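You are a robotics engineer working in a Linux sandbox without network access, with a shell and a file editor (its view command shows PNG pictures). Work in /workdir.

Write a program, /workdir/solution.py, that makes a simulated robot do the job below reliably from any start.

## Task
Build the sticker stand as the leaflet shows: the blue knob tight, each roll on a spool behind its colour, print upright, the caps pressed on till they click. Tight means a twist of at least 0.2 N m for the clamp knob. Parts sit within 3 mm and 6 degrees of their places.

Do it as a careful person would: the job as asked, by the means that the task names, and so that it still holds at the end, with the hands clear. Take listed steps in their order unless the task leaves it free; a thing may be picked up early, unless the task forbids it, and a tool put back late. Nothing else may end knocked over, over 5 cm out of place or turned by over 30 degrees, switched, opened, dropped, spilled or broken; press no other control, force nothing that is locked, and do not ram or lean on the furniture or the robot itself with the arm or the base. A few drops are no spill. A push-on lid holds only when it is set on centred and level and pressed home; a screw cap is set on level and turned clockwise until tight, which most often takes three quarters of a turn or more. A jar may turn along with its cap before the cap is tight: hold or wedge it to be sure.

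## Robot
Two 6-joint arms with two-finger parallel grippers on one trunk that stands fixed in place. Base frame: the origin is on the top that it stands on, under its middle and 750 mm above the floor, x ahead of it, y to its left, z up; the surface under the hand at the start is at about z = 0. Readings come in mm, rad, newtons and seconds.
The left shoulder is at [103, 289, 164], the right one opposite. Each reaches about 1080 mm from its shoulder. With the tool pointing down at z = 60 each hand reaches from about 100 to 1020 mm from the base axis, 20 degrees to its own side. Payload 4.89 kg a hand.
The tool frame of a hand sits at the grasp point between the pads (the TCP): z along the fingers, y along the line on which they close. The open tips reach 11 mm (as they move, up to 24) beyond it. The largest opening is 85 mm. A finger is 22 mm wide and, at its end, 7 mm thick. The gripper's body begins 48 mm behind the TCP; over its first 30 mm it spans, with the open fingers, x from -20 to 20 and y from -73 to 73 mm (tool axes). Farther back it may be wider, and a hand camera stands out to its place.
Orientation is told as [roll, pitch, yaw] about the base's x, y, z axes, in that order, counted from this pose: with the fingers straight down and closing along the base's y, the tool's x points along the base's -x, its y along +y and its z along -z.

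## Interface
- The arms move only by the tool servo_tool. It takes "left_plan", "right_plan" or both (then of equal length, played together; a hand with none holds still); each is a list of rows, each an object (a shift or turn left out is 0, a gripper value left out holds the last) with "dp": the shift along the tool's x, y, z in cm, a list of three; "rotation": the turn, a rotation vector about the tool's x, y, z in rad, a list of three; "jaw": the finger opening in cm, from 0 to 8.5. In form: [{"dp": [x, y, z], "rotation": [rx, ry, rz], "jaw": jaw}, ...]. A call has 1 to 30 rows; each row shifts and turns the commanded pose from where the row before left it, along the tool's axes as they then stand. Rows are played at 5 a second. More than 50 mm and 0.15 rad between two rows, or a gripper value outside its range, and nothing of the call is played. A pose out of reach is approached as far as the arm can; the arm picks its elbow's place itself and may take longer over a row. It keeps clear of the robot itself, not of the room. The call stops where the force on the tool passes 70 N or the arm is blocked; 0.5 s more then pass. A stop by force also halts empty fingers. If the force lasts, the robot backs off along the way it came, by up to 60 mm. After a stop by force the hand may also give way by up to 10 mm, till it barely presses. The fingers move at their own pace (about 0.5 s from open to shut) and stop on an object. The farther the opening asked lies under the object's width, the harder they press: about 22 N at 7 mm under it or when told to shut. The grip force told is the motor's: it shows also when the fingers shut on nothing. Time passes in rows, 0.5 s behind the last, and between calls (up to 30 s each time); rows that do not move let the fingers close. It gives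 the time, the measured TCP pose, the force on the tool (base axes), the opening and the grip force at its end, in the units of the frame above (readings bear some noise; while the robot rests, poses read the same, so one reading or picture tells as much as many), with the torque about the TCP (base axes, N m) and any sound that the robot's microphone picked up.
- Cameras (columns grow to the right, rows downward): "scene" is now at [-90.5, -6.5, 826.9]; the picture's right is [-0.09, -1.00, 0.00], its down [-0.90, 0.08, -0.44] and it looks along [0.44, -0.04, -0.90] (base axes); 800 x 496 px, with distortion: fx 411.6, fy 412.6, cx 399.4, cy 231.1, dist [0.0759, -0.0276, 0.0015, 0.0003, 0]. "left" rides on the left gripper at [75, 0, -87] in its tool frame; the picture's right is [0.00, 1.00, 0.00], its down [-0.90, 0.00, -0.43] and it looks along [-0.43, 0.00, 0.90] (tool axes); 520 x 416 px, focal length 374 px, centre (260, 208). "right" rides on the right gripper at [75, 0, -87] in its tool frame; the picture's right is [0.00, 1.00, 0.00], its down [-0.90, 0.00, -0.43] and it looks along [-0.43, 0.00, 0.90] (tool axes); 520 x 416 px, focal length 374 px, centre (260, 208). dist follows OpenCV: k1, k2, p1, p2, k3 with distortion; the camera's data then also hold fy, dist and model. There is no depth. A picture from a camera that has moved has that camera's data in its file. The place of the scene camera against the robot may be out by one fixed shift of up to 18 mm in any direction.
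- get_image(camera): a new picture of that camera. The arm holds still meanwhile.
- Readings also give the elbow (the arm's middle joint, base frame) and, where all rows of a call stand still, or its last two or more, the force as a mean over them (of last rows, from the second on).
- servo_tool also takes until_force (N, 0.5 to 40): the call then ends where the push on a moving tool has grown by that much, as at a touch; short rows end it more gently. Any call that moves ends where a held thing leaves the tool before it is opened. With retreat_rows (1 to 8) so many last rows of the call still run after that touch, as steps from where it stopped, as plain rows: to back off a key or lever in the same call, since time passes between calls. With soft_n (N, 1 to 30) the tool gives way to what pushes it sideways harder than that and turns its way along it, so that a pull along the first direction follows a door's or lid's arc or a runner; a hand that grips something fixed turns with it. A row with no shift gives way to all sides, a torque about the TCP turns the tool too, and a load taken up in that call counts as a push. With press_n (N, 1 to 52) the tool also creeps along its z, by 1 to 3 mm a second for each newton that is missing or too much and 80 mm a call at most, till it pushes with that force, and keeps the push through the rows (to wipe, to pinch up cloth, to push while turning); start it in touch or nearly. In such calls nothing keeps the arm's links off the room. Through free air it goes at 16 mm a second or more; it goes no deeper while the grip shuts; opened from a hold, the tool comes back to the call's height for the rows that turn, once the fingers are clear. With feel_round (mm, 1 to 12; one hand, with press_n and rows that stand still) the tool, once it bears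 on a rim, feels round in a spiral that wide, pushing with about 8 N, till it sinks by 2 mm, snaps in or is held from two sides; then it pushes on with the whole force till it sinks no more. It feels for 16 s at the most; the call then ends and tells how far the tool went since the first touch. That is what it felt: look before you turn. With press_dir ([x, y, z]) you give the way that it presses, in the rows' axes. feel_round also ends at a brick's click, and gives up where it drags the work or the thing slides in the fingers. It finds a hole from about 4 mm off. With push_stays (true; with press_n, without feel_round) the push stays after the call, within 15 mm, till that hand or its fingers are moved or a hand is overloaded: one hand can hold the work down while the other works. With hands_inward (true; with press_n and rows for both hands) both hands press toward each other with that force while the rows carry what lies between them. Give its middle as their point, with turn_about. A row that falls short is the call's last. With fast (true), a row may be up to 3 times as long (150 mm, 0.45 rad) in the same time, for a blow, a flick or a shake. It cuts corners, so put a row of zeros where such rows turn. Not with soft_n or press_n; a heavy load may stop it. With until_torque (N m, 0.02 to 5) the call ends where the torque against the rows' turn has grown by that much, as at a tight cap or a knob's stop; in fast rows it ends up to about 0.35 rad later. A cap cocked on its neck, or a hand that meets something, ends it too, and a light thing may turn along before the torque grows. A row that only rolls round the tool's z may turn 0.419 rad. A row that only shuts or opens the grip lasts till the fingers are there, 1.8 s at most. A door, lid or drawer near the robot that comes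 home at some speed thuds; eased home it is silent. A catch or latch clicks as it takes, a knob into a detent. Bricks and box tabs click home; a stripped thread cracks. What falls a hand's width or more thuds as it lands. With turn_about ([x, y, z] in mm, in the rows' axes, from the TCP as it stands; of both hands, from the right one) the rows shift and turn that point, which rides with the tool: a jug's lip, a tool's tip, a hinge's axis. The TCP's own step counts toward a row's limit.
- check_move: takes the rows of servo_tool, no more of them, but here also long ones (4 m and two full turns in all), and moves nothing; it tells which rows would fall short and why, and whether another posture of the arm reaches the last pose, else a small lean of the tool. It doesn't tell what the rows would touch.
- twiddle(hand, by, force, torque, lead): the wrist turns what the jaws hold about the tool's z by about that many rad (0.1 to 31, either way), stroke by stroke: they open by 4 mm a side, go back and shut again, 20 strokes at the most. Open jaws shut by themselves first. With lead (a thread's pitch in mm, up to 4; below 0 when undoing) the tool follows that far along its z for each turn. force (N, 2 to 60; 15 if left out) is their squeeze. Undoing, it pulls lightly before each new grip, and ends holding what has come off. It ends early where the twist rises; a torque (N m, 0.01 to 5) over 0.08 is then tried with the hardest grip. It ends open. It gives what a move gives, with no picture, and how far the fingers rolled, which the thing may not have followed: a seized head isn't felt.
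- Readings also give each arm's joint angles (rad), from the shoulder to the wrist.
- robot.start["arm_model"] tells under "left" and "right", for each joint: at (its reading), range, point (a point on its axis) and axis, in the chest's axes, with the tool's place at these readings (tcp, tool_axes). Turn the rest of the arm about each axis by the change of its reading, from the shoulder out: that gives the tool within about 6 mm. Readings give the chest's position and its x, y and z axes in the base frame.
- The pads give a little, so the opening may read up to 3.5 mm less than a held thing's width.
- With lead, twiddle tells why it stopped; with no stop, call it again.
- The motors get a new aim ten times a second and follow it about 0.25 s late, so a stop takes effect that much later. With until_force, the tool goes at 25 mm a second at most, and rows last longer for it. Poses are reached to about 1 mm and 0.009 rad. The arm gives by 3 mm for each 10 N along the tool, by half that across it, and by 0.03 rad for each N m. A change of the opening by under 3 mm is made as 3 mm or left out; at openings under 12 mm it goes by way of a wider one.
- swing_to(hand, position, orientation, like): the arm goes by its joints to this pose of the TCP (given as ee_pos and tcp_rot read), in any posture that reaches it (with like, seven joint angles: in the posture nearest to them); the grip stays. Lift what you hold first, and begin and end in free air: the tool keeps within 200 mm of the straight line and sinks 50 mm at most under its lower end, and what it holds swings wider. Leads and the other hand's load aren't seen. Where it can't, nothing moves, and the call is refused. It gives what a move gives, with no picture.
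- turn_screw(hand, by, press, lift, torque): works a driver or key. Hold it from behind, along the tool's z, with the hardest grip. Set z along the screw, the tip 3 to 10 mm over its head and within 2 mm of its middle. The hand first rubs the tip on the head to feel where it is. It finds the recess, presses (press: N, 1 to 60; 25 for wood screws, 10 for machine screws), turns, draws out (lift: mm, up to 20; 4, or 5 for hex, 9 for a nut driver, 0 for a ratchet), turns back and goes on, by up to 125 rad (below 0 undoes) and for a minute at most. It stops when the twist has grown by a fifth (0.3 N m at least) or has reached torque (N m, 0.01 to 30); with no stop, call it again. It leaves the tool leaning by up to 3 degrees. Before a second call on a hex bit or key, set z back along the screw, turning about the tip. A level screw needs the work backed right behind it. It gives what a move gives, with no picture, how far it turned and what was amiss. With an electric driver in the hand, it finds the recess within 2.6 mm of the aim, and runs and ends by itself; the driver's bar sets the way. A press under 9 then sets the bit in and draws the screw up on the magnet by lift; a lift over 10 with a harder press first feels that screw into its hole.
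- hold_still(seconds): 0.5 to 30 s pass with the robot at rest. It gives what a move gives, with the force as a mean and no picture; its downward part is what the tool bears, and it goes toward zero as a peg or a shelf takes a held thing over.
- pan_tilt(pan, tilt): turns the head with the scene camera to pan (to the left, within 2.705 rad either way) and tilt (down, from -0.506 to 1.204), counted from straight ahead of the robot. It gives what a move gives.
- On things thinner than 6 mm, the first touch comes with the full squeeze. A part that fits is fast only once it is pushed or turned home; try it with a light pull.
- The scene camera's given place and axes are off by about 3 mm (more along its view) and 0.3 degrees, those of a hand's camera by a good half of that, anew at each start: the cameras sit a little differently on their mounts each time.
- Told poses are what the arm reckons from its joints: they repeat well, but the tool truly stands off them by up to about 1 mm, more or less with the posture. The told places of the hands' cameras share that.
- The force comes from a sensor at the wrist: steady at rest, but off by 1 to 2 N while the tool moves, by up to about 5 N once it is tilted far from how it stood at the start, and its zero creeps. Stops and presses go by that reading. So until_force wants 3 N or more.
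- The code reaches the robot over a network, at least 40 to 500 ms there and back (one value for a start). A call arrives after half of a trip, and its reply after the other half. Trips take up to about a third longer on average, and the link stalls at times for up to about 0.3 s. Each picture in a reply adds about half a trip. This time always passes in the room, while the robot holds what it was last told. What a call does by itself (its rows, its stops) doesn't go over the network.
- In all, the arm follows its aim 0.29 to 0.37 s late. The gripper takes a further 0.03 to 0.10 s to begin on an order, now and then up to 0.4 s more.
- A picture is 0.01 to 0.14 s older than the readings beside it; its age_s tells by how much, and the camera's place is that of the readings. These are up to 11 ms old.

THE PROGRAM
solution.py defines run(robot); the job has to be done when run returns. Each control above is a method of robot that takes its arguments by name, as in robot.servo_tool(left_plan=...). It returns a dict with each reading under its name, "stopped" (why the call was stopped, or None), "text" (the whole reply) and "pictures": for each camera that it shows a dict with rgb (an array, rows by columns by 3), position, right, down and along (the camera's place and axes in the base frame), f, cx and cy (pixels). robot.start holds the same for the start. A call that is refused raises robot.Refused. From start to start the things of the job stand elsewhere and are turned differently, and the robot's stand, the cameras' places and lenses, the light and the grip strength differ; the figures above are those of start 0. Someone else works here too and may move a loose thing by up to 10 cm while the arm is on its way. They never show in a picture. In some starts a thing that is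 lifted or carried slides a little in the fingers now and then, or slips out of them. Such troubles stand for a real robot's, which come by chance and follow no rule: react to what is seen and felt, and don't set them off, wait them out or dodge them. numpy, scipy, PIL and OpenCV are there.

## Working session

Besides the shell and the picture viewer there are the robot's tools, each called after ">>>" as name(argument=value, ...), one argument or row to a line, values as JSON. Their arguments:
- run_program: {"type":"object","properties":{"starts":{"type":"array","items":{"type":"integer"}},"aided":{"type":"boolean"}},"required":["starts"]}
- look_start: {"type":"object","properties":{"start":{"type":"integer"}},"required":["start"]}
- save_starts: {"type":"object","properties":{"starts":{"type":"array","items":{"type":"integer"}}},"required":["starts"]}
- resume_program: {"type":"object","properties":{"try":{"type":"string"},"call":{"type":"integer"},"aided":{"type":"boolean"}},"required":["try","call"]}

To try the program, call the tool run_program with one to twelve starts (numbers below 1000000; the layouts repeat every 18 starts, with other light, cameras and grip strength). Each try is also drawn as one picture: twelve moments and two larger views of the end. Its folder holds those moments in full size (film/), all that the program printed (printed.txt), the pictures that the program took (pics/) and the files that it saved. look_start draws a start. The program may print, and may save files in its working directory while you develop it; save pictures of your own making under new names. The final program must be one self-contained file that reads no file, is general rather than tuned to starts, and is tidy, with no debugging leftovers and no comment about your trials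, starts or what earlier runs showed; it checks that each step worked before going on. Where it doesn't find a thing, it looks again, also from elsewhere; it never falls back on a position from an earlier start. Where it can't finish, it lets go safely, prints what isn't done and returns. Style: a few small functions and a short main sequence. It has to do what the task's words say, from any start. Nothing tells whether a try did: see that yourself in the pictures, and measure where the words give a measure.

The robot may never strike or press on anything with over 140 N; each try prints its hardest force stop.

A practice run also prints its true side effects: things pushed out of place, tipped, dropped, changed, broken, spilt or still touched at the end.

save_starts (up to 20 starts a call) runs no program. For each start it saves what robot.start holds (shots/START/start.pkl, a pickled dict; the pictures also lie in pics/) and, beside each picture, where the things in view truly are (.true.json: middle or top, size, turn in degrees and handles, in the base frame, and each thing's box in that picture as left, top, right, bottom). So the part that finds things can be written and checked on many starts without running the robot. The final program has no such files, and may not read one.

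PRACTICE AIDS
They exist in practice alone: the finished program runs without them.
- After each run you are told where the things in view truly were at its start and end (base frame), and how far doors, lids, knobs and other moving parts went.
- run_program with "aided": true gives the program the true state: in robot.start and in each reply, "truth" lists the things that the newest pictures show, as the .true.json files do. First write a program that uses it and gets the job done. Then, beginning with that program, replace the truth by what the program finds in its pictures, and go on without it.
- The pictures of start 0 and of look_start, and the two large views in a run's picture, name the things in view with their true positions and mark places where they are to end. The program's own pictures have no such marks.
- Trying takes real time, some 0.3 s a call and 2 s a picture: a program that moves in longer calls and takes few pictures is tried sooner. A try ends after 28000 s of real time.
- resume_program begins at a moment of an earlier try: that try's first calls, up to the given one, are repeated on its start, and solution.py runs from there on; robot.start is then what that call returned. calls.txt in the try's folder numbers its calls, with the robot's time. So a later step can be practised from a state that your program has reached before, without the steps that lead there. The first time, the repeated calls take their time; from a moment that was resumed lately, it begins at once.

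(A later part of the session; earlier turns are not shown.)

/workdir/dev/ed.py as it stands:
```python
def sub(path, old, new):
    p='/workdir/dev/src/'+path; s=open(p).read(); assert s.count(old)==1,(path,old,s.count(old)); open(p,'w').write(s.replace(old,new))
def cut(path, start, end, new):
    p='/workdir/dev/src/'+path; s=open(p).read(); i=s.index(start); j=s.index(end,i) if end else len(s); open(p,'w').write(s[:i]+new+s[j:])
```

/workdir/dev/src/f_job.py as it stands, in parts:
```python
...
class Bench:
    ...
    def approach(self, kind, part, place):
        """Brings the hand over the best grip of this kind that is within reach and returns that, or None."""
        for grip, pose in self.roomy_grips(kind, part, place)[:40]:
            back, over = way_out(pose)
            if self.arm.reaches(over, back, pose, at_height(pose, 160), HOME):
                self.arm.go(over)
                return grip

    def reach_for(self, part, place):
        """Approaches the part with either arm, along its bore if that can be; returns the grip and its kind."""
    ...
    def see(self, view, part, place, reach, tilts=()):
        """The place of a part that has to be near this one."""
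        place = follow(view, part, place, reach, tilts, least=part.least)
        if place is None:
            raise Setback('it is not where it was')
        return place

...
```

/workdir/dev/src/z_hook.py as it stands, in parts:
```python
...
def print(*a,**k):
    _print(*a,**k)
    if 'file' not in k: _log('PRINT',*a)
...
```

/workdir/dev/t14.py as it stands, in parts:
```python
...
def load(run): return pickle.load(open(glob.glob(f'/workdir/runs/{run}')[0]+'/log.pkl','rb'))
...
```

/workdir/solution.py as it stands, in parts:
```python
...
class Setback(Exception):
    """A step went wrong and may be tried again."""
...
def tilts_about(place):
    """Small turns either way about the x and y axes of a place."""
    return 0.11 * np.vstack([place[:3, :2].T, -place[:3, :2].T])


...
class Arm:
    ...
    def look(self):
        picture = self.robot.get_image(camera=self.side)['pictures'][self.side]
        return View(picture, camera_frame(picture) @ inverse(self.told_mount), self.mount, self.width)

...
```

```bash
cd /workdir; sed -n 700,1010p solution.py
```

```text
    def find_stand(self):
        """Looks for the stand, unless it is seen where it was, and reads its labels from right to left."""
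        for spot in LOOKOUTS:
            self.arm.go_over(spot)
            view = self.arm.look()
            if self.words and view.fit(LABELS, self.stand, (4, 4, 0))[0] > 0.5:
                return
            found = find_labels(view)
            if found:
                self.stand, rolls = found
                self.words = {roll: label_words(view, self.stand, y) for roll, y in zip(rolls, LANES)}
                return
        raise Setback('the stand is not to be seen')

    def survey(self, spot, toppled=(), height=280):
        """Looks down on this spot, notes the loose parts there and returns them."""
        self.arm.go_over(spot, height)
        view = self.arm.look()
        seen = [Thing(part, self.right_way_up(view, part, place) if part is KNOB or tilt_of(place) > 0.5 else place)
                for part, place in filter(self.is_loose, find_parts(view, self.stand, toppled))]
        hidden = [thing for thing in self.loose if not view.shows(apply(thing.place, thing.part.shape.body)).all()]
        self.loose = seen + [thing for thing in hidden if not any(overlap(thing, other) for other in seen)]
        return seen

    def right_way_up(self, view, part, place):
        """The place with the part's two ends told apart."""
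        if part in ROLLS:
            return by_its_print(view, place, self.words[part])
        return by_its_hub(view, place) if part is KNOB else place

    def locate(self, step, lost_at):
        """The place of a loose part for this step, just seen; of several, a standing one near the seat."""
        def places(things):
            return sorted((place for part, place in things if part is step.part),
                          key=lambda place: (tilt_of(place) > 0.5, apart(place, self.seat(step))))

        toppled = self.upset & {step.part} - {BAR}
        for spot in [*lost_at, *(place[:2, 3] for place in places(self.loose)), *LOOKOUTS]:
            for place in places(self.survey(spot, toppled)):
                if not toppled:
                    return place
                for closer in places(self.survey(place[:2, 3], toppled, height=140)):
                    return closer
        raise Setback('it is not to be seen')

    def look_at_stand(self):
        """A picture from close by, with the stand measured anew in it."""
        view = self.arm.look()
        score, stand = view.fit(LABELS, self.stand, (8, 8, 3), yaw=0.02)
        if score < 0.4:
            raise Setback('the stand is not where it was')
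        self.stand = upright(stand)
        return view

    def look_at_seat(self, step):
        """The place of the part on this step's pin, or None if none is on it."""
        self.arm.go(np.r_[self.seat(step)[:2, 3], 150, 0, 0, step.part.yaw])
        view = self.look_at_stand()
        place = follow(view, step.part, raised(self.seat(step), 4), (3, 3, 10), least=step.part.least)
        if place is not None and apart(place, self.seat(step)) < 3.5 and has_colour(view, step.part, place):
            return place

    def roomy_grips(self, kind, part, place):
        """The grips of this kind that have room, each with its pose, the best first."""
        obstacles, choices = self.obstacles(but=Thing(part, place)), []
        above = obstacles[:, 2] > max(part.shape.lowest(place), floor_at(self.stand, place[:3, 3])) + 3
        obstacles = obstacles[above & (np.linalg.norm(obstacles[:, :2] - place[:2, 3], axis=1) > 13)]
        for grip in kind(part, place):
            tool = grip.place @ grip.tool
            pose, room = self.arm.pose_of(tool), self.arm.room(tool, grip.opening, obstacles)
            if room > 1:
                choices.append((grip.cost + 0.3 * abs(pose[5] - part.yaw) - 0.12 * min(room, 12), grip, pose))
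        return [choice[1:] for choice in sorted(choices, key=lambda choice: choice[0])]

    def approach(self, kind, part, place):
        """Brings the hand over the best grip of this kind that is within reach and returns that, or None."""
        for grip, pose in self.roomy_grips(kind, part, place)[:40]:
            back, over = way_out(pose)
            if self.arm.reaches(over, back, pose, at_height(pose, 160), HOME):
                self.arm.go(over)
                return grip

    def reach_for(self, part, place):
        """Approaches the part with either arm, along its bore if that can be; returns the grip and its kind."""
        if place[1, 3] * self.arm.sign > 170:
            self.change_arms()
        for kind, other_arm in product((straight_grips, slanted_grips), (False, True)):
            if other_arm and self.roomy_grips(kind, part, place):
                self.change_arms()
            grip = self.approach(kind, part, place)
            if grip:
                return grip, kind
        raise Setback('there is no way to grip it')

    def see(self, view, part, place, reach, tilts=()):
        """The place of a part that has to be near this one."""
        place = follow(view, part, place, reach, tilts, least=part.least)
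        if place is None:
            raise Setback('it is not where it was')
        return place

    def pick(self, part, place):
        """Grips the part, looking at it again from over it and once more with the fingers round it."""
        grip, kind = self.reach_for(part, place)
        arm = self.arm
        grip = self.approach(kind, part, self.see(arm.look(), part, grip.place, (8, 8, 12), tilts_about(grip.place)))
        if not grip:
            raise Setback('there is no way to grip it')
        arm.jaw(grip.opening)
        pose = arm.pose_of(grip.place @ grip.tool)
        if arm.probe(way_out(pose)[0], step=10) or arm.probe(pose, step=10):
            raise Setback('the fingers met something')
        view = arm.look()
        place = self.see(view, part, grip.place, (3, 3, 3))
        arm.jaw(0)
        if abs(arm.width - grip.width) > 3.5:
            raise Setback('the fingers missed it')
        held = inverse(tool_frame(arm.pose)) @ self.right_way_up(view, part, place)
        held[1, 3] = inverse(grip.tool)[1, 3]
        arm.held, arm.held_width = Thing(part, held), arm.width
        self.loose = [thing for thing in self.loose if not overlap(thing, Thing(part, place))]

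    def see_held(self, view):
        """The place of the held part in this picture; it may have slid in the fingers."""
        part, held = self.arm.held
        place = self.see(view, part, view.tool @ held, (4, 4, 20), tilts_about(view.tool))
        self.arm.held = Thing(part, inverse(view.tool) @ place)
        return place

    def pose_for(self, place):
        """The pose that brings the held part to this place."""
        return self.arm.pose_of(place @ inverse(self.arm.held.place))

    def carry(self, goal, height):
        """Up to this height, across, and gently down toward the goal."""
        self.arm.go(at_height(self.arm.aim, height), 25)
        self.arm.go(at_height(goal, height), 25)
        self.arm.probe(goal, step=10)

    def clear_height(self, goal):
        """The height of the hand at which the held part passes over all on its way, even if it slides down."""
        (part, held), obstacles = self.arm.held, self.obstacles()
        height = max(self.arm.aim[2] + 15, goal[2])
        for pose in np.linspace(self.arm.aim, goal, 30):
            place = tool_frame(pose) @ held
            beneath = part.shape.contains(apply(inverse(upright(place)), obstacles) * [1, 1, 0], 24)
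            height = max(height, obstacles[beneath, 2].max(initial=0) + 26 + pose[2] - place[2, 3])
        return height

    def lower(self, step):
        """Lowers the held part on its pin, feeling round for it if need be; tells whether it is seen to be down."""
        for feel in (False, False, True, False):
            if feel:
                self.arm.press(12, feel_round=3)
            else:
                depth = (tool_frame(self.arm.pose) @ self.arm.held.place - self.seat(step))[2, 3] + 4
                self.arm.probe(self.arm.aim - [0, 0, depth, 0, 0, 0], step=max(2, depth / 15))
            if (self.see_held(self.arm.look()) - self.stand)[2, 3] < step.lowered:
                return True
        return False

    def set_on(self, step):
        """Brings the held part over its pin, lines it up with the stand in one picture and lowers it."""
        over = step.tip + 6 - step.seat[2]
        self.check_grip()
        goal = self.pose_for(raised(self.seat(step), over))
        self.carry(goal, self.clear_height(goal))
        for _ in range(3):
            self.see_held(self.look_at_stand())
            self.check_grip()
            self.arm.go(self.pose_for(raised(self.seat(step), over - 3)))
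            if self.lower(step):
                return
            self.arm.go(at_height(self.arm.aim, self.pose_for(raised(self.seat(step), over))[2]), 15)
        raise Setback('it does not go on')

    def check_grip(self):
        """Makes sure that the held part lies along the fingers."""
        part, held = self.arm.held
        if tilt_of(frame(axes=DOWN) @ held) > (0.2 if part is BAR else 0.07):
            raise Setback('it has to be stood up and gripped anew')

    def start_thread(self):
        """Turns the held knob under a light push until a light pull shows that its thread has caught."""
        for _ in range(3):
            self.arm.press(6, roll=1, until_torque=0.3)
            if self.arm.probe(self.arm.aim + [0, 0, 6, 0, 0, 0], step=1, force=12):
                return
        raise Setback('its thread does not catch')

    def tighten(self, step):
        """Turns the knob clockwise until it is down on the bar and the twist is well above what counts as tight."""
        arm, seat = self.arm, self.seat(step)
        arm.held = None
        for _ in range(7):
            reply = arm.read(self.robot.twiddle(hand=arm.side, by=30, force=20, torque=0.35, lead=1.0))
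            arm.aim = arm.pose
            if arm.width < 20:
                break
            if 'torque asked' in reply['text'] and (self.see(arm.look(), KNOB, seat, (3, 3, 8)) - seat)[2, 3] < 3:
                return
            arm.go(np.r_[arm.aim[:2], max(arm.aim[2], seat[2, 3] + KNOB.grip), 0, 0, arm.aim[5]])
        raise Setback('it does not get tight')

    def click(self):
        """Presses the cap until it is heard to snap on."""
        for force in (45, 52):
            self.arm.press(force)
            if 'snap' in self.arm.heard:
                return
        raise Setback('it does not click')

    def carry_to_free_spot(self):
        """Brings the held part over a free spot of the board, as upright as the hand can lean there."""
        arm, (part, held), obstacles = self.arm, self.arm.held, self.obstacles()
        slant, nearest, tall = slant_of(held), cKDTree(obstacles[:, :2]), obstacles[obstacles[:, 2] > BOARD_TOP + 3]
        leans, choices = np.unique(np.clip(slant, LEAN_LIMITS[0], [0.6, 0.8, LEAN_LIMITS[1]])), []
        for x, y, yaw, lean in grid(np.r_[-125:61:45], np.r_[-360:361:60], np.r_[0:12] * np.pi / 6, leans):
            tool = tool_frame([0, 0, 0, 0, lean, yaw])
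            edges = apply(tool @ held, part.shape.edges[:, :3])
            shift = apply(self.stand, [x, y, BOARD_TOP]) - [*edges.mean(0)[:2], edges[:, 2].min()]
            room, pose = nearest.query((edges + shift)[:, :2])[0].min(), arm.pose_of(frame(shift) @ tool)
            if room > 8 and arm.room(tool_frame(pose), arm.opening, tall) > 5:
                way = np.linalg.norm((pose - arm.aim) * [1, 1, 0, 0, 0, 30])
                choices.append((way - 20 * min(room, 30) + 1000 * abs(slant - lean), pose))
        for _, pose in sorted(choices, key=lambda choice: choice[0])[:200]:
            regrip = np.r_[apply(tool_frame(pose) @ held, part.shape.middle)[:2], 35, 0, 0, part.yaw]
            if arm.reaches(at_height(arm.aim, 160), at_height(pose, 160), pose, *way_out(pose), HOME, regrip):
                return self.carry(pose + [0, 0, 25, 0, 0, 0], 160)

    def let_go(self):
        """Opens as far as the fingers were when they came, draws them out and opens wide."""
        self.arm.jaw(self.arm.opening)
        for pose in way_out(self.arm.aim):
            self.arm.go(pose)
        self.arm.jaw(85)

    def attempt(self, step, lost_at):
        """One go at a step; lost_at holds the spot where the go before it failed, if one did."""
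        part, seated = step.part, None
        if lost_at:
            self.find_stand()
            seated = self.look_at_seat(step)
        self.pick(part, self.locate(step, lost_at) if seated is None else seated)
        if seated is None:
            self.arm.heard = ''
        if seated is None or not self.lower(step):
            self.set_on(step)
        if part is KNOB:
            self.start_thread()
            self.tighten(step)
        if part is CAP:
            self.click()
        self.let_go()
        place = self.look_at_seat(step)
        if place is None or abs((place - self.seat(step))[2, 3]) > 6 or tilt_of(place) > 0.08:
            raise Setback('it does not sit right')
        self.fitted.append(step)

    def do(self, step):
        """Does a step, starting it anew after each setback."""
        lost_at = []
        for _ in range(10):
            try:
                return self.attempt(step, lost_at)
            except (Setback, self.robot.Refused) as trouble:
                print(f'{step.part.name}: {trouble}')
                self.upset.add(step.part)
                lost_at = [self.free_hand()]
        raise Setback(f'the {step.part.name} could not be fitted')

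    def free_hand(self):
        """Puts down what is held and gets clear; returns where the hand let go."""
        arm = self.arm
        with suppress(Setback):
            if arm.held:
                self.carry_to_free_spot()
        with suppress(Setback):
            if arm.held:
                arm.probe(at_height(arm.aim, 10), step=4)
        spot = arm.pose[:2]
        with suppress(Setback):
            self.let_go()
        return spot


def leaflet_steps(rolls):
    """The steps in the leaflet's order, for the rolls that the labels ask for from right to left."""
    return [Step(BAR, (STUD_X, 0, 20), STUD_TIP, 22), Step(KNOB, (STUD_X, 0, 32), STUD_TIP, 39.5),
            *(Step(SPOOL, (SPINDLE_X, y, 23), SPINDLE_TIP, 25) for y in LANES),
            *(Step(roll, (SPINDLE_X, y, 27), SPINDLE_TIP, 29.5) for roll, y in zip(rolls[::-1], LANES[::-1])),
            *(Step(CAP, (SPINDLE_X, y, 71), SPINDLE_TIP, 80) for y in LANES[::-1])]


def run(robot):
    bench = Bench(robot)
    try:
        bench.spread_arms()
        bench.change_arms()
        bench.find_stand()
        for spot in LOOKOUTS[:3]:
            bench.survey(spot)
        for step in leaflet_steps(list(bench.words)):
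            bench.do(step)
        bench.arm.go_aside(parked=False)
        print('The sticker stand is built.')
    except (Setback, robot.Refused) as trouble:
        undone = leaflet_steps(list(bench.words) or ROLLS)[len(bench.fitted):]
        print(f'Stopped: {trouble}. Not fitted: {", ".join(step.part.name for step in undone) or "nothing"}.')
```

View /tmp/m1.png

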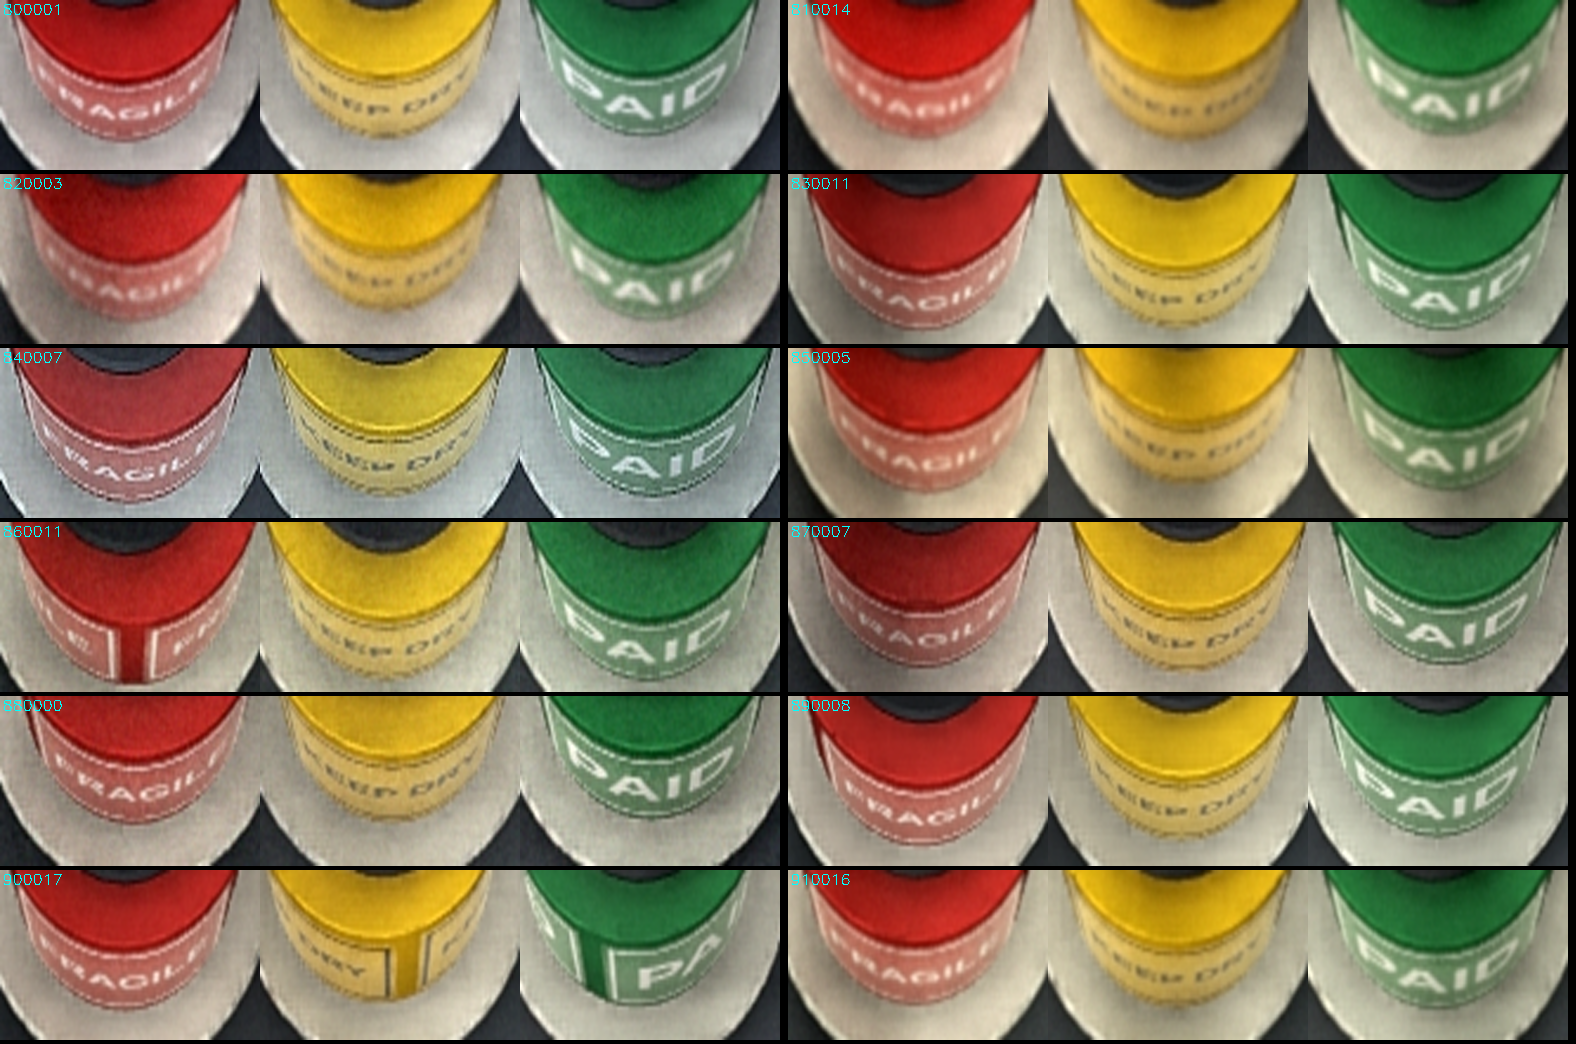

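View /tmp/m.png

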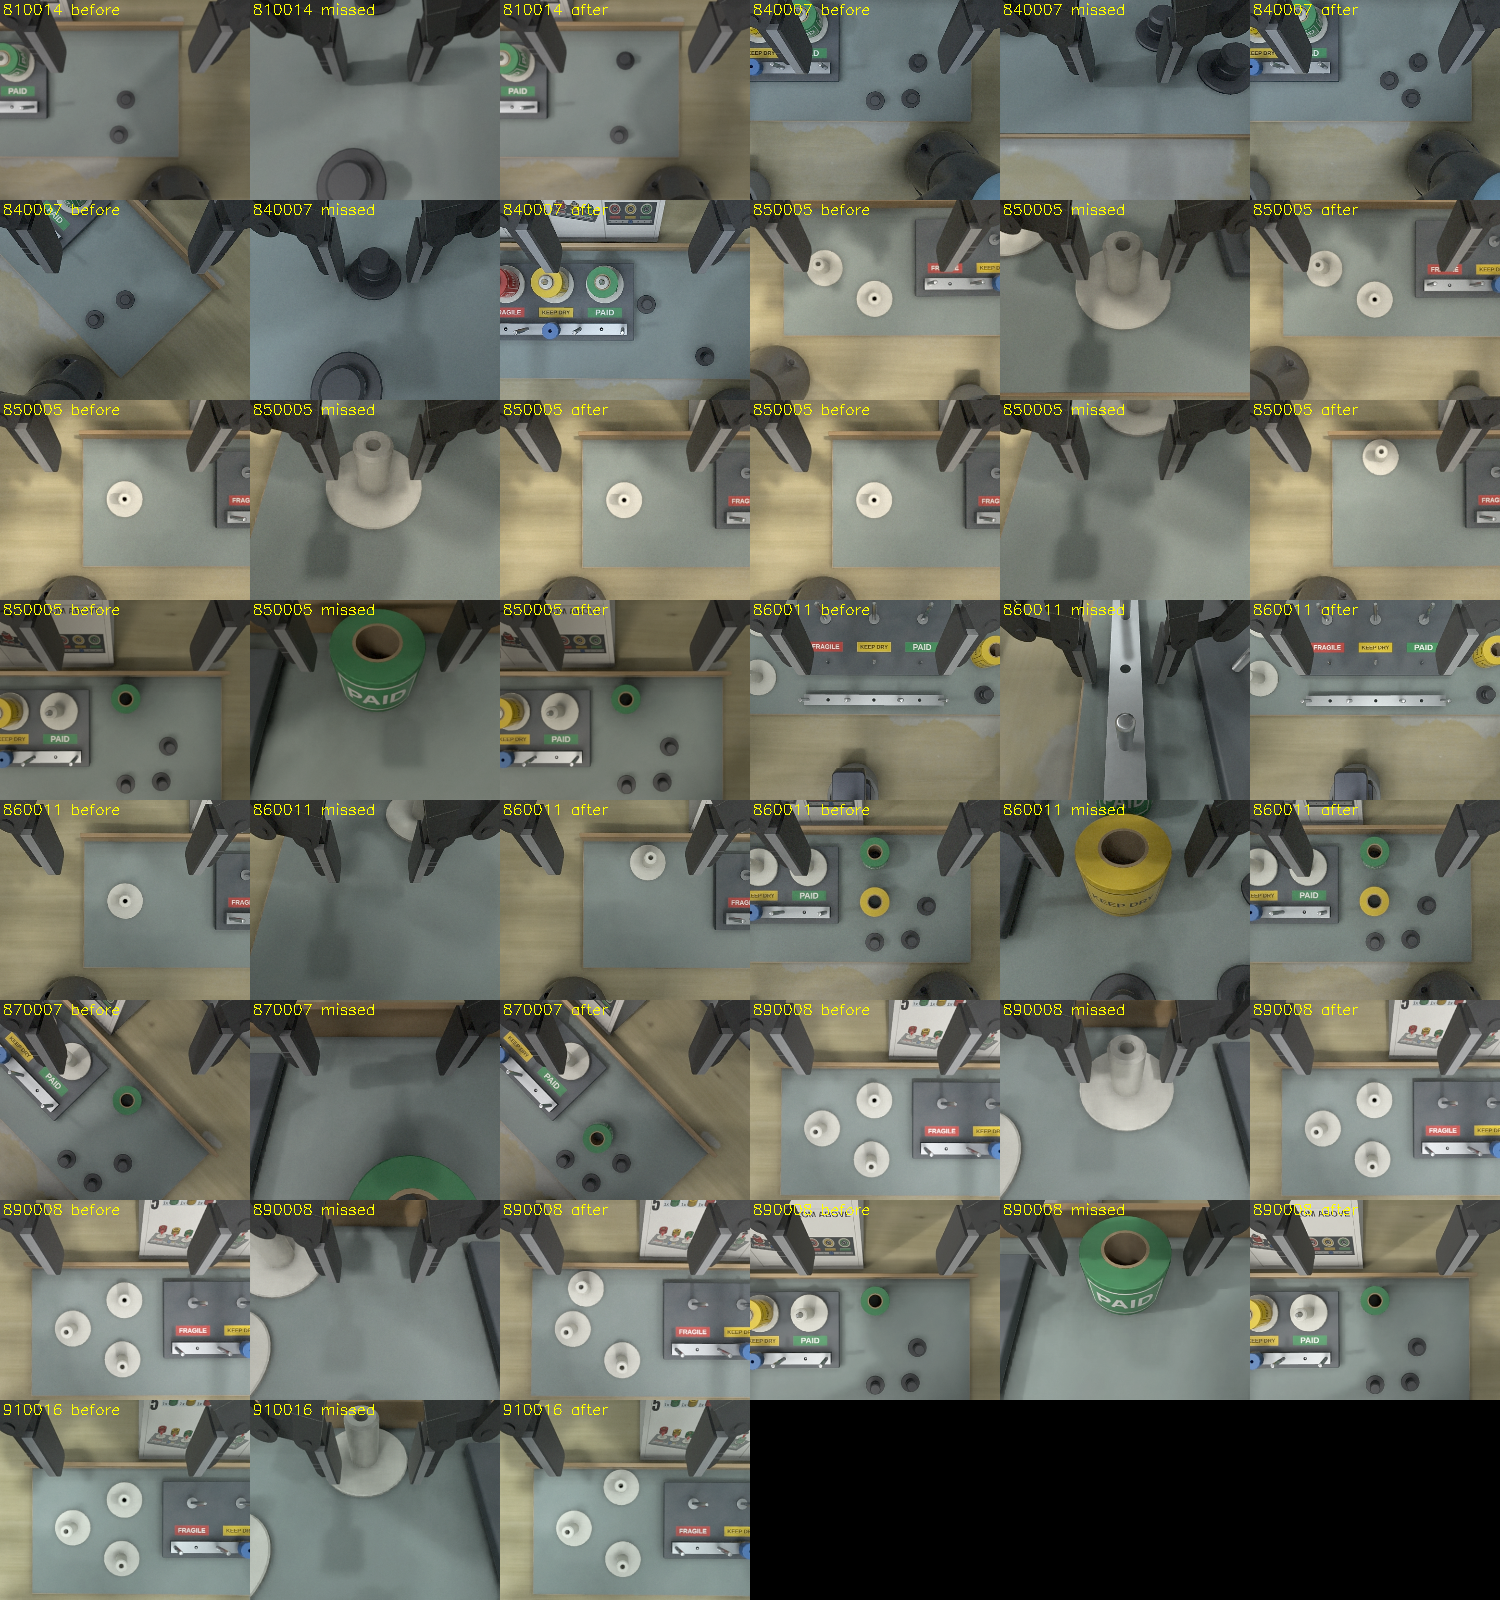

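```bash
cd /workdir/dev; cat > t25.py <<'E'
import glob,json,numpy as np,cv2,sys
fs=sorted(glob.glob(f'/workdir/runs/045_start830011/pics/*.json'),key=lambda s:int(s.split('/')[-1].split('_')[0]))
C=[(f.replace('.json','.png'),json.load(open(f))) for f in fs if 'scene' not in f and 'true' not in f]
def rd(f): return (255*(cv2.imread(f)[::-1,::-1]/255.)**.7).astype(np.uint8)
ims=[]
for i,(f,c) in enumerate(C):
    print(i,f.split('/')[-1],np.round(c['position']).astype(int).tolist())
for i,(f,c) in list(enumerate(C))[-48:]:
    im=cv2.resize(rd(f),(250,200)); cv2.putText(im,f"{i} {f.split('/')[-1][:-4]}",(2,14),0,.5,(0,255,255),1); ims.append(im)
cv2.imwrite('/tmp/m.png',np.vstack([np.hstack((ims[i:i+6]+[ims[0]*0]*6)[:6]) for i in range(0,len(ims),6)]))
E
python3 t25.py | tail -50; ls ../runs/045_start830011; wc -l ../runs/045_start830011/calls.txt
```

```text
54 267_left.png [279, -90, 208]
55 270_left.png [279, -91, 146]
56 276_left.png [278, -90, 236]
57 280_left.png [378, -324, 390]
58 283_left.png [304, -325, 222]
59 290_left.png [304, -325, 129]
60 295_left.png [279, -190, 210]
61 298_left.png [279, -191, 150]
62 304_left.png [279, -190, 236]
63 308_left.png [200, -323, 391]
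64 311_left.png [124, -326, 222]
65 317_left.png [124, -326, 120]
66 322_left.png [278, 10, 202]
67 325_left.png [278, 10, 185]
68 335_left.png [278, 10, 235]
69 339_left.png [278, -416, 391]
70 342_left.png [204, -416, 221]
71 348_left.png [204, -416, 121]
72 354_left.png [279, -90, 203]
73 357_left.png [279, -90, 191]
74 366_left.png [279, -90, 236]
75 370_left.png [203, -400, 390]
76 377_left.png [150, -453, 221]
77 400_left.png [269, 0, 389]
78 403_left.png [279, -190, 236]
79 407_left.png [202, -401, 390]
80 410_left.png [203, -399, 249]
81 416_left.png [151, -453, 222]
82 439_left.png [268, 0, 390]
83 441_left.png [278, -191, 236]
84 445_left.png [203, -402, 390]
85 449_left.png [203, -400, 249]
86 455_left.png [150, -453, 221]
87 478_left.png [268, 0, 390]
88 480_left.png [279, -190, 236]
89 484_left.png [202, -401, 389]
90 487_left.png [203, -400, 249]
91 511_right.png [270, 0, 391]
92 543_right.png [209, -399, 248]
93 555_right.png [188, -400, 150]
94 604_right.png [269, 0, 392]
95 606_right.png [281, -191, 239]
96 609_right.png [290, -338, 392]
97 612_right.png [285, -332, 252]
98 619_left.png [269, -1, 389]
99 622_left.png [209, -331, 221]
100 629_left.png [210, -331, 121]
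101 634_left.png [278, -191, 202]
102 637_left.png [278, -191, 185]
103 647_left.png [278, -190, 236]
calls.txt
film
film.png
pics
printed.txt
solution.py
609 ../runs/045_start830011/calls.txt
```

View /tmp/m.png

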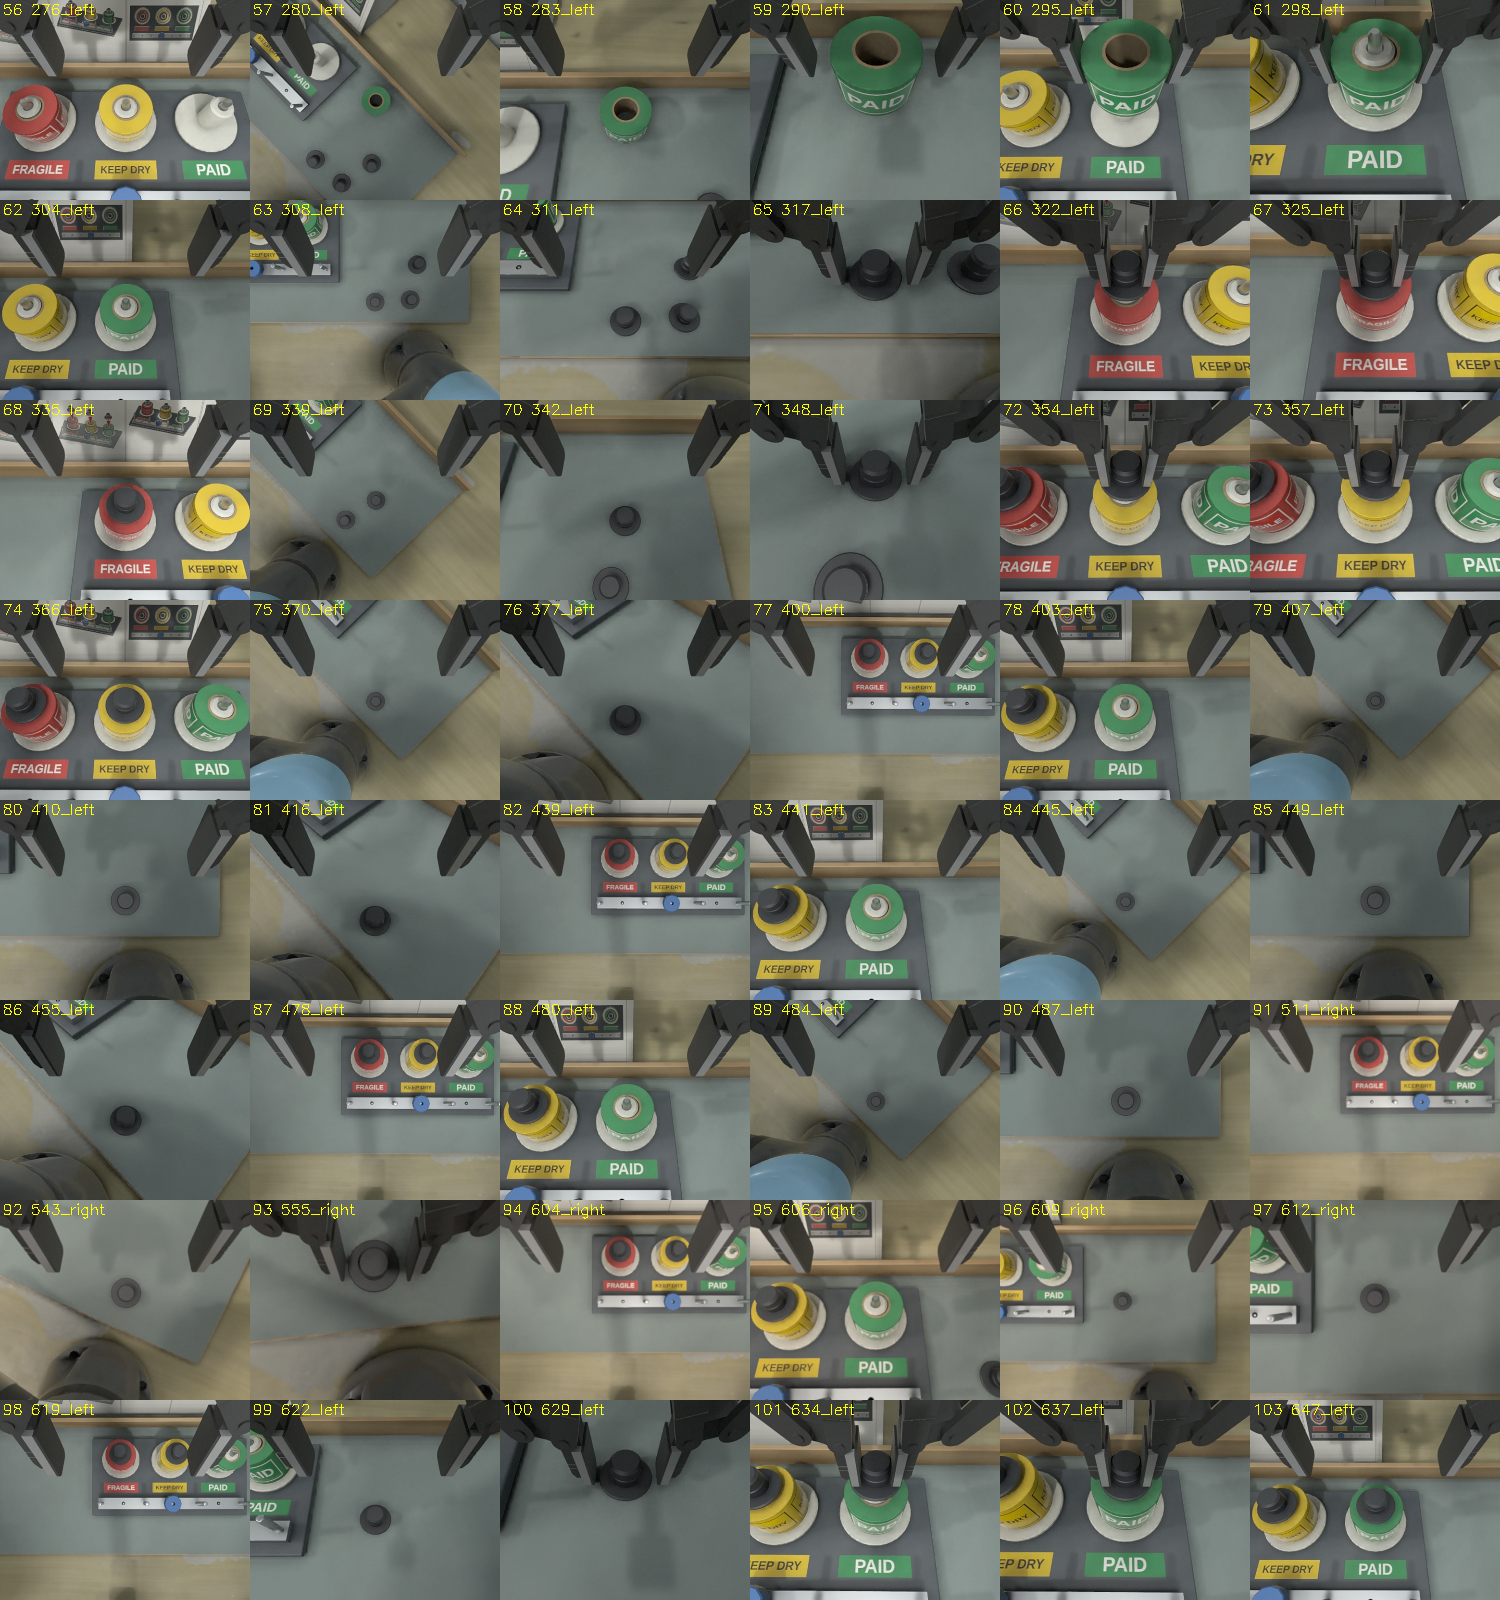

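```bash
cd /workdir; sed -n 335,385p runs/045_start830011/calls.txt | cut -c1-330; grep -n "def pick" -A24 dev/src/f_job.py; cat dev/build.sh; ls dev/src
```

```text
335 621.0 s servo_tool
336 621.1 s get_image
337 622.3 s check_move
338 622.4 s check_move
339 622.4 s check_move
340 622.5 s check_move
341 622.6 s check_move
342 624.1 s servo_tool
343 624.2 s get_image
344 624.8 s check_move
345 624.9 s check_move
346 625.0 s check_move
347 625.0 s check_move
348 625.1 s check_move
349 625.2 s check_move
350 625.2 s check_move
351 625.3 s check_move
352 625.4 s check_move
353 625.4 s check_move
354 625.5 s check_move
355 625.6 s check_move
356 625.6 s check_move
357 625.7 s check_move
358 625.8 s check_move
359 625.9 s check_move
360 626.8 s servo_tool
361 628.0 s servo_tool
362 628.9 s servo_tool
363 629.9 s servo_tool
364 630.0 s check_move
365 632.9 s servo_tool
366 633.0 s get_image
367 635.1 s servo_tool
368 635.2 s get_image
369 635.5 s check_move
370 635.5 s check_move
371 637.9 s servo_tool
372 638.0 s get_image
373 643.4 s check_move
374 645.5 s servo_tool
375 645.6 s get_image
376 649.0 s check_move
377 649.1 s check_move
378 649.2 s check_move
379 649.2 s check_move
380 651.4 s servo_tool
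381 651.5 s get_image
382 652.0 s check_move
383 652.1 s check_move
384 652.2 s check_move
385 652.2 s check_move
142:    def pick(self, part, place):
143-        """Grips the part, looking at it again from over it and once more with the fingers round it."""
144-        grip, kind = self.reach_for(part, place)
145-        arm = self.arm
146-        grip = self.approach(kind, part, self.see(arm.look(), part, grip.place, (8, 8, 12), tilts_about(grip.place)))
147-        if not grip:
148-            raise Setback('there is no way to grip it')
149-        arm.jaw(grip.opening)
150-        pose = arm.pose_of(grip.place @ grip.tool)
151-        if arm.probe(way_out(pose)[0], step=10) or arm.probe(pose, step=10):
152-            raise Setback('the fingers met something')
153-        view = arm.look()
154-        place = self.see(view, part, grip.place, (3, 3, 3))
155-        arm.jaw(0)
156-        if abs(arm.width - grip.width) > 3.5:
157-            raise Setback('the fingers missed it')
158-        held = inverse(tool_frame(arm.pose)) @ self.right_way_up(view, part, place)
159-        held[1, 3] = inverse(grip.tool)[1, 3]
160-        arm.held, arm.held_width = Thing(part, held), arm.width
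161-        self.loose = [thing for thing in self.loose if not overlap(thing, Thing(part, place))]
162-
163-    def see_held(self, view):
164-        """The place of the held part in this picture; it may have slid in the fingers."""
165-        part, held = self.arm.held
166-        place = self.see(view, part, view.tool @ held, (4, 4, 20), tilts_about(view.tool))
#!/bin/bash
# build.sh [dev|final] [extra test file]
cd /workdir
if [ "$1" = final ]; then cat dev/src/[a-y]_*.py > solution.py; else cat dev/src/[a-z]_*.py $2 > solution.py; fi
python3 -c "import ast;ast.parse(open('solution.py').read())" && wc -l solution.py
a_geometry.py
b_things.py
c_seeing.py
d_finding.py
e_arm.py
f_job.py
z_hook.py
```

```bash
cd /workdir/dev; cat > /tmp/fix.py <<'E'
from ed import sub
sub('f_job.py','''        """Approaches the part with either arm, along its bore if that can be; returns the grip and its kind."""
''','''        """Brings either hand over the part, along its bore if that can be, looks again and returns the grip."""
''')
sub('f_job.py','''            if grip:
                return grip, kind
''','''            if grip:
                place = self.see(self.arm.look(), part, grip.place, (8, 8, 12), tilts_about(grip.place))
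                grip = self.approach(kind, part, place)
            if grip:
                return grip
''')
sub('f_job.py','''        """Grips the part, looking at it again from over it and once more with the fingers round it."""
        grip, kind = self.reach_for(part, place)
        arm = self.arm
        grip = self.approach(kind, part, self.see(arm.look(), part, grip.place, (8, 8, 12), tilts_about(grip.place)))
        if not grip:
            raise Setback('there is no way to grip it')
''','''        """Grips the part, looking at it once more with the fingers round it."""
        grip = self.reach_for(part, place)
        arm = self.arm
''')
E
PYTHONPATH=. python3 /tmp/fix.py; ./build.sh final; cd ..; diff solution.py runs/045_start830011/solution.py; awk 'length>120' solution.py; grep -n "reach_for" -r dev/src; cp -r dev/src dev/old/src_046; md5sum solution.py
```

```text
1008 solution.py
783c783
<         """Brings either hand over the part, along its bore if that can be, looks again and returns the grip."""
---
>         """Approaches the part with either arm, along its bore if that can be; returns the grip and its kind."""
791,794c791
<                 place = self.see(self.arm.look(), part, grip.place, (8, 8, 12), tilts_about(grip.place))
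<                 grip = self.approach(kind, part, place)
<             if grip:
<                 return grip
---
>                 return grip, kind
805,806c802,803
<         """Grips the part, looking at it once more with the fingers round it."""
<         grip = self.reach_for(part, place)
---
>         """Grips the part, looking at it again from over it and once more with the fingers round it."""
>         grip, kind = self.reach_for(part, place)
807a805,807
>         grip = self.approach(kind, part, self.see(arm.look(), part, grip.place, (8, 8, 12), tilts_about(grip.place)))
>         if not grip:
>             raise Setback('there is no way to grip it')
dev/src/f_job.py:123:    def reach_for(self, part, place):
dev/src/f_job.py:147:        grip = self.reach_for(part, place)
9c26d6ea4aa137688a76e3896ac3ffbd  solution.py
```

>>> run_program(
  starts=[830011],
)

```text
start 830011: the program ran to its end; ended at 664 s after 449 calls; force stops 0; side effects: none; picture: runs/046_start830011/film.png
truly, at the start (base frame, mm): roll spool middle [374.0, 152.0, 32.0], turned -99.0 degrees; red sticker roll middle [365.0, -420.0, 28.0], turned -90.0 degrees; roll spool middle [235.0, 155.0, 32.0], turned -90.0 degrees; yellow sticker roll middle [285.0, -325.0, 28.0], turned -90.0 degrees; roll spool middle [300.0, 260.0, 32.0], turned -90.0 degrees; green sticker roll middle [380.0, -325.0, 28.0], turned -90.0 degrees; guide bar middle [188.0, -90.0, 34.0], turned -90.0 degrees; spindle cap middle [200.0, -325.0, 19.0], turned -90.0 degrees; spindle cap middle [205.0, -400.0, 19.0], turned -90.0 degrees; spindle cap middle [280.0, -415.0, 19.0], turned -90.0 degrees; clamp knob middle [200.0, 245.0, 17.0], turned -90.0 degrees; leaflet middle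 [547.0, 10.0, 133.0], turned -90.0 degrees; sticker stand base middle [320.0, -90.0, 45.0], turned -90.0 degrees; sticker kit board middle [295.0, -90.0, 19.0], turned -90.0 degrees
truly, at the end (base frame, mm): roll spool middle [355.0, -190.0, 47.0], turned -100.0 degrees; red sticker roll middle [354.0, 9.0, 47.0], turned -90.0 degrees; roll spool middle [355.0, -90.0, 47.0], turned -90.0 degrees; yellow sticker roll middle [354.0, -90.0, 47.0], turned -90.0 degrees; roll spool middle [355.0, 10.0, 47.0], turned -89.0 degrees; green sticker roll middle [355.0, -191.0, 47.0], turned -90.0 degrees; guide bar middle [265.0, -91.0, 46.0], turned -90.0 degrees; spindle cap middle [355.0, 10.0, 81.0], turned -90.0 degrees; spindle cap middle [355.0, -190.0, 81.0], turned -137.0 degrees; spindle cap middle [355.0, -90.0, 81.0], turned -90.0 degrees; clamp knob middle [265.0, -90.0, 41.0], turned -112.0 degrees; leaflet middle [547.0, 10.0, 133.0], turned -90.0 degrees; sticker stand base middle [320.0, -90.0, 45.0], turned -90.0 degrees; sticker kit board middle [295.0, -90.0, 19.0], turned -90.0 degrees
The sticker stand is built.
```

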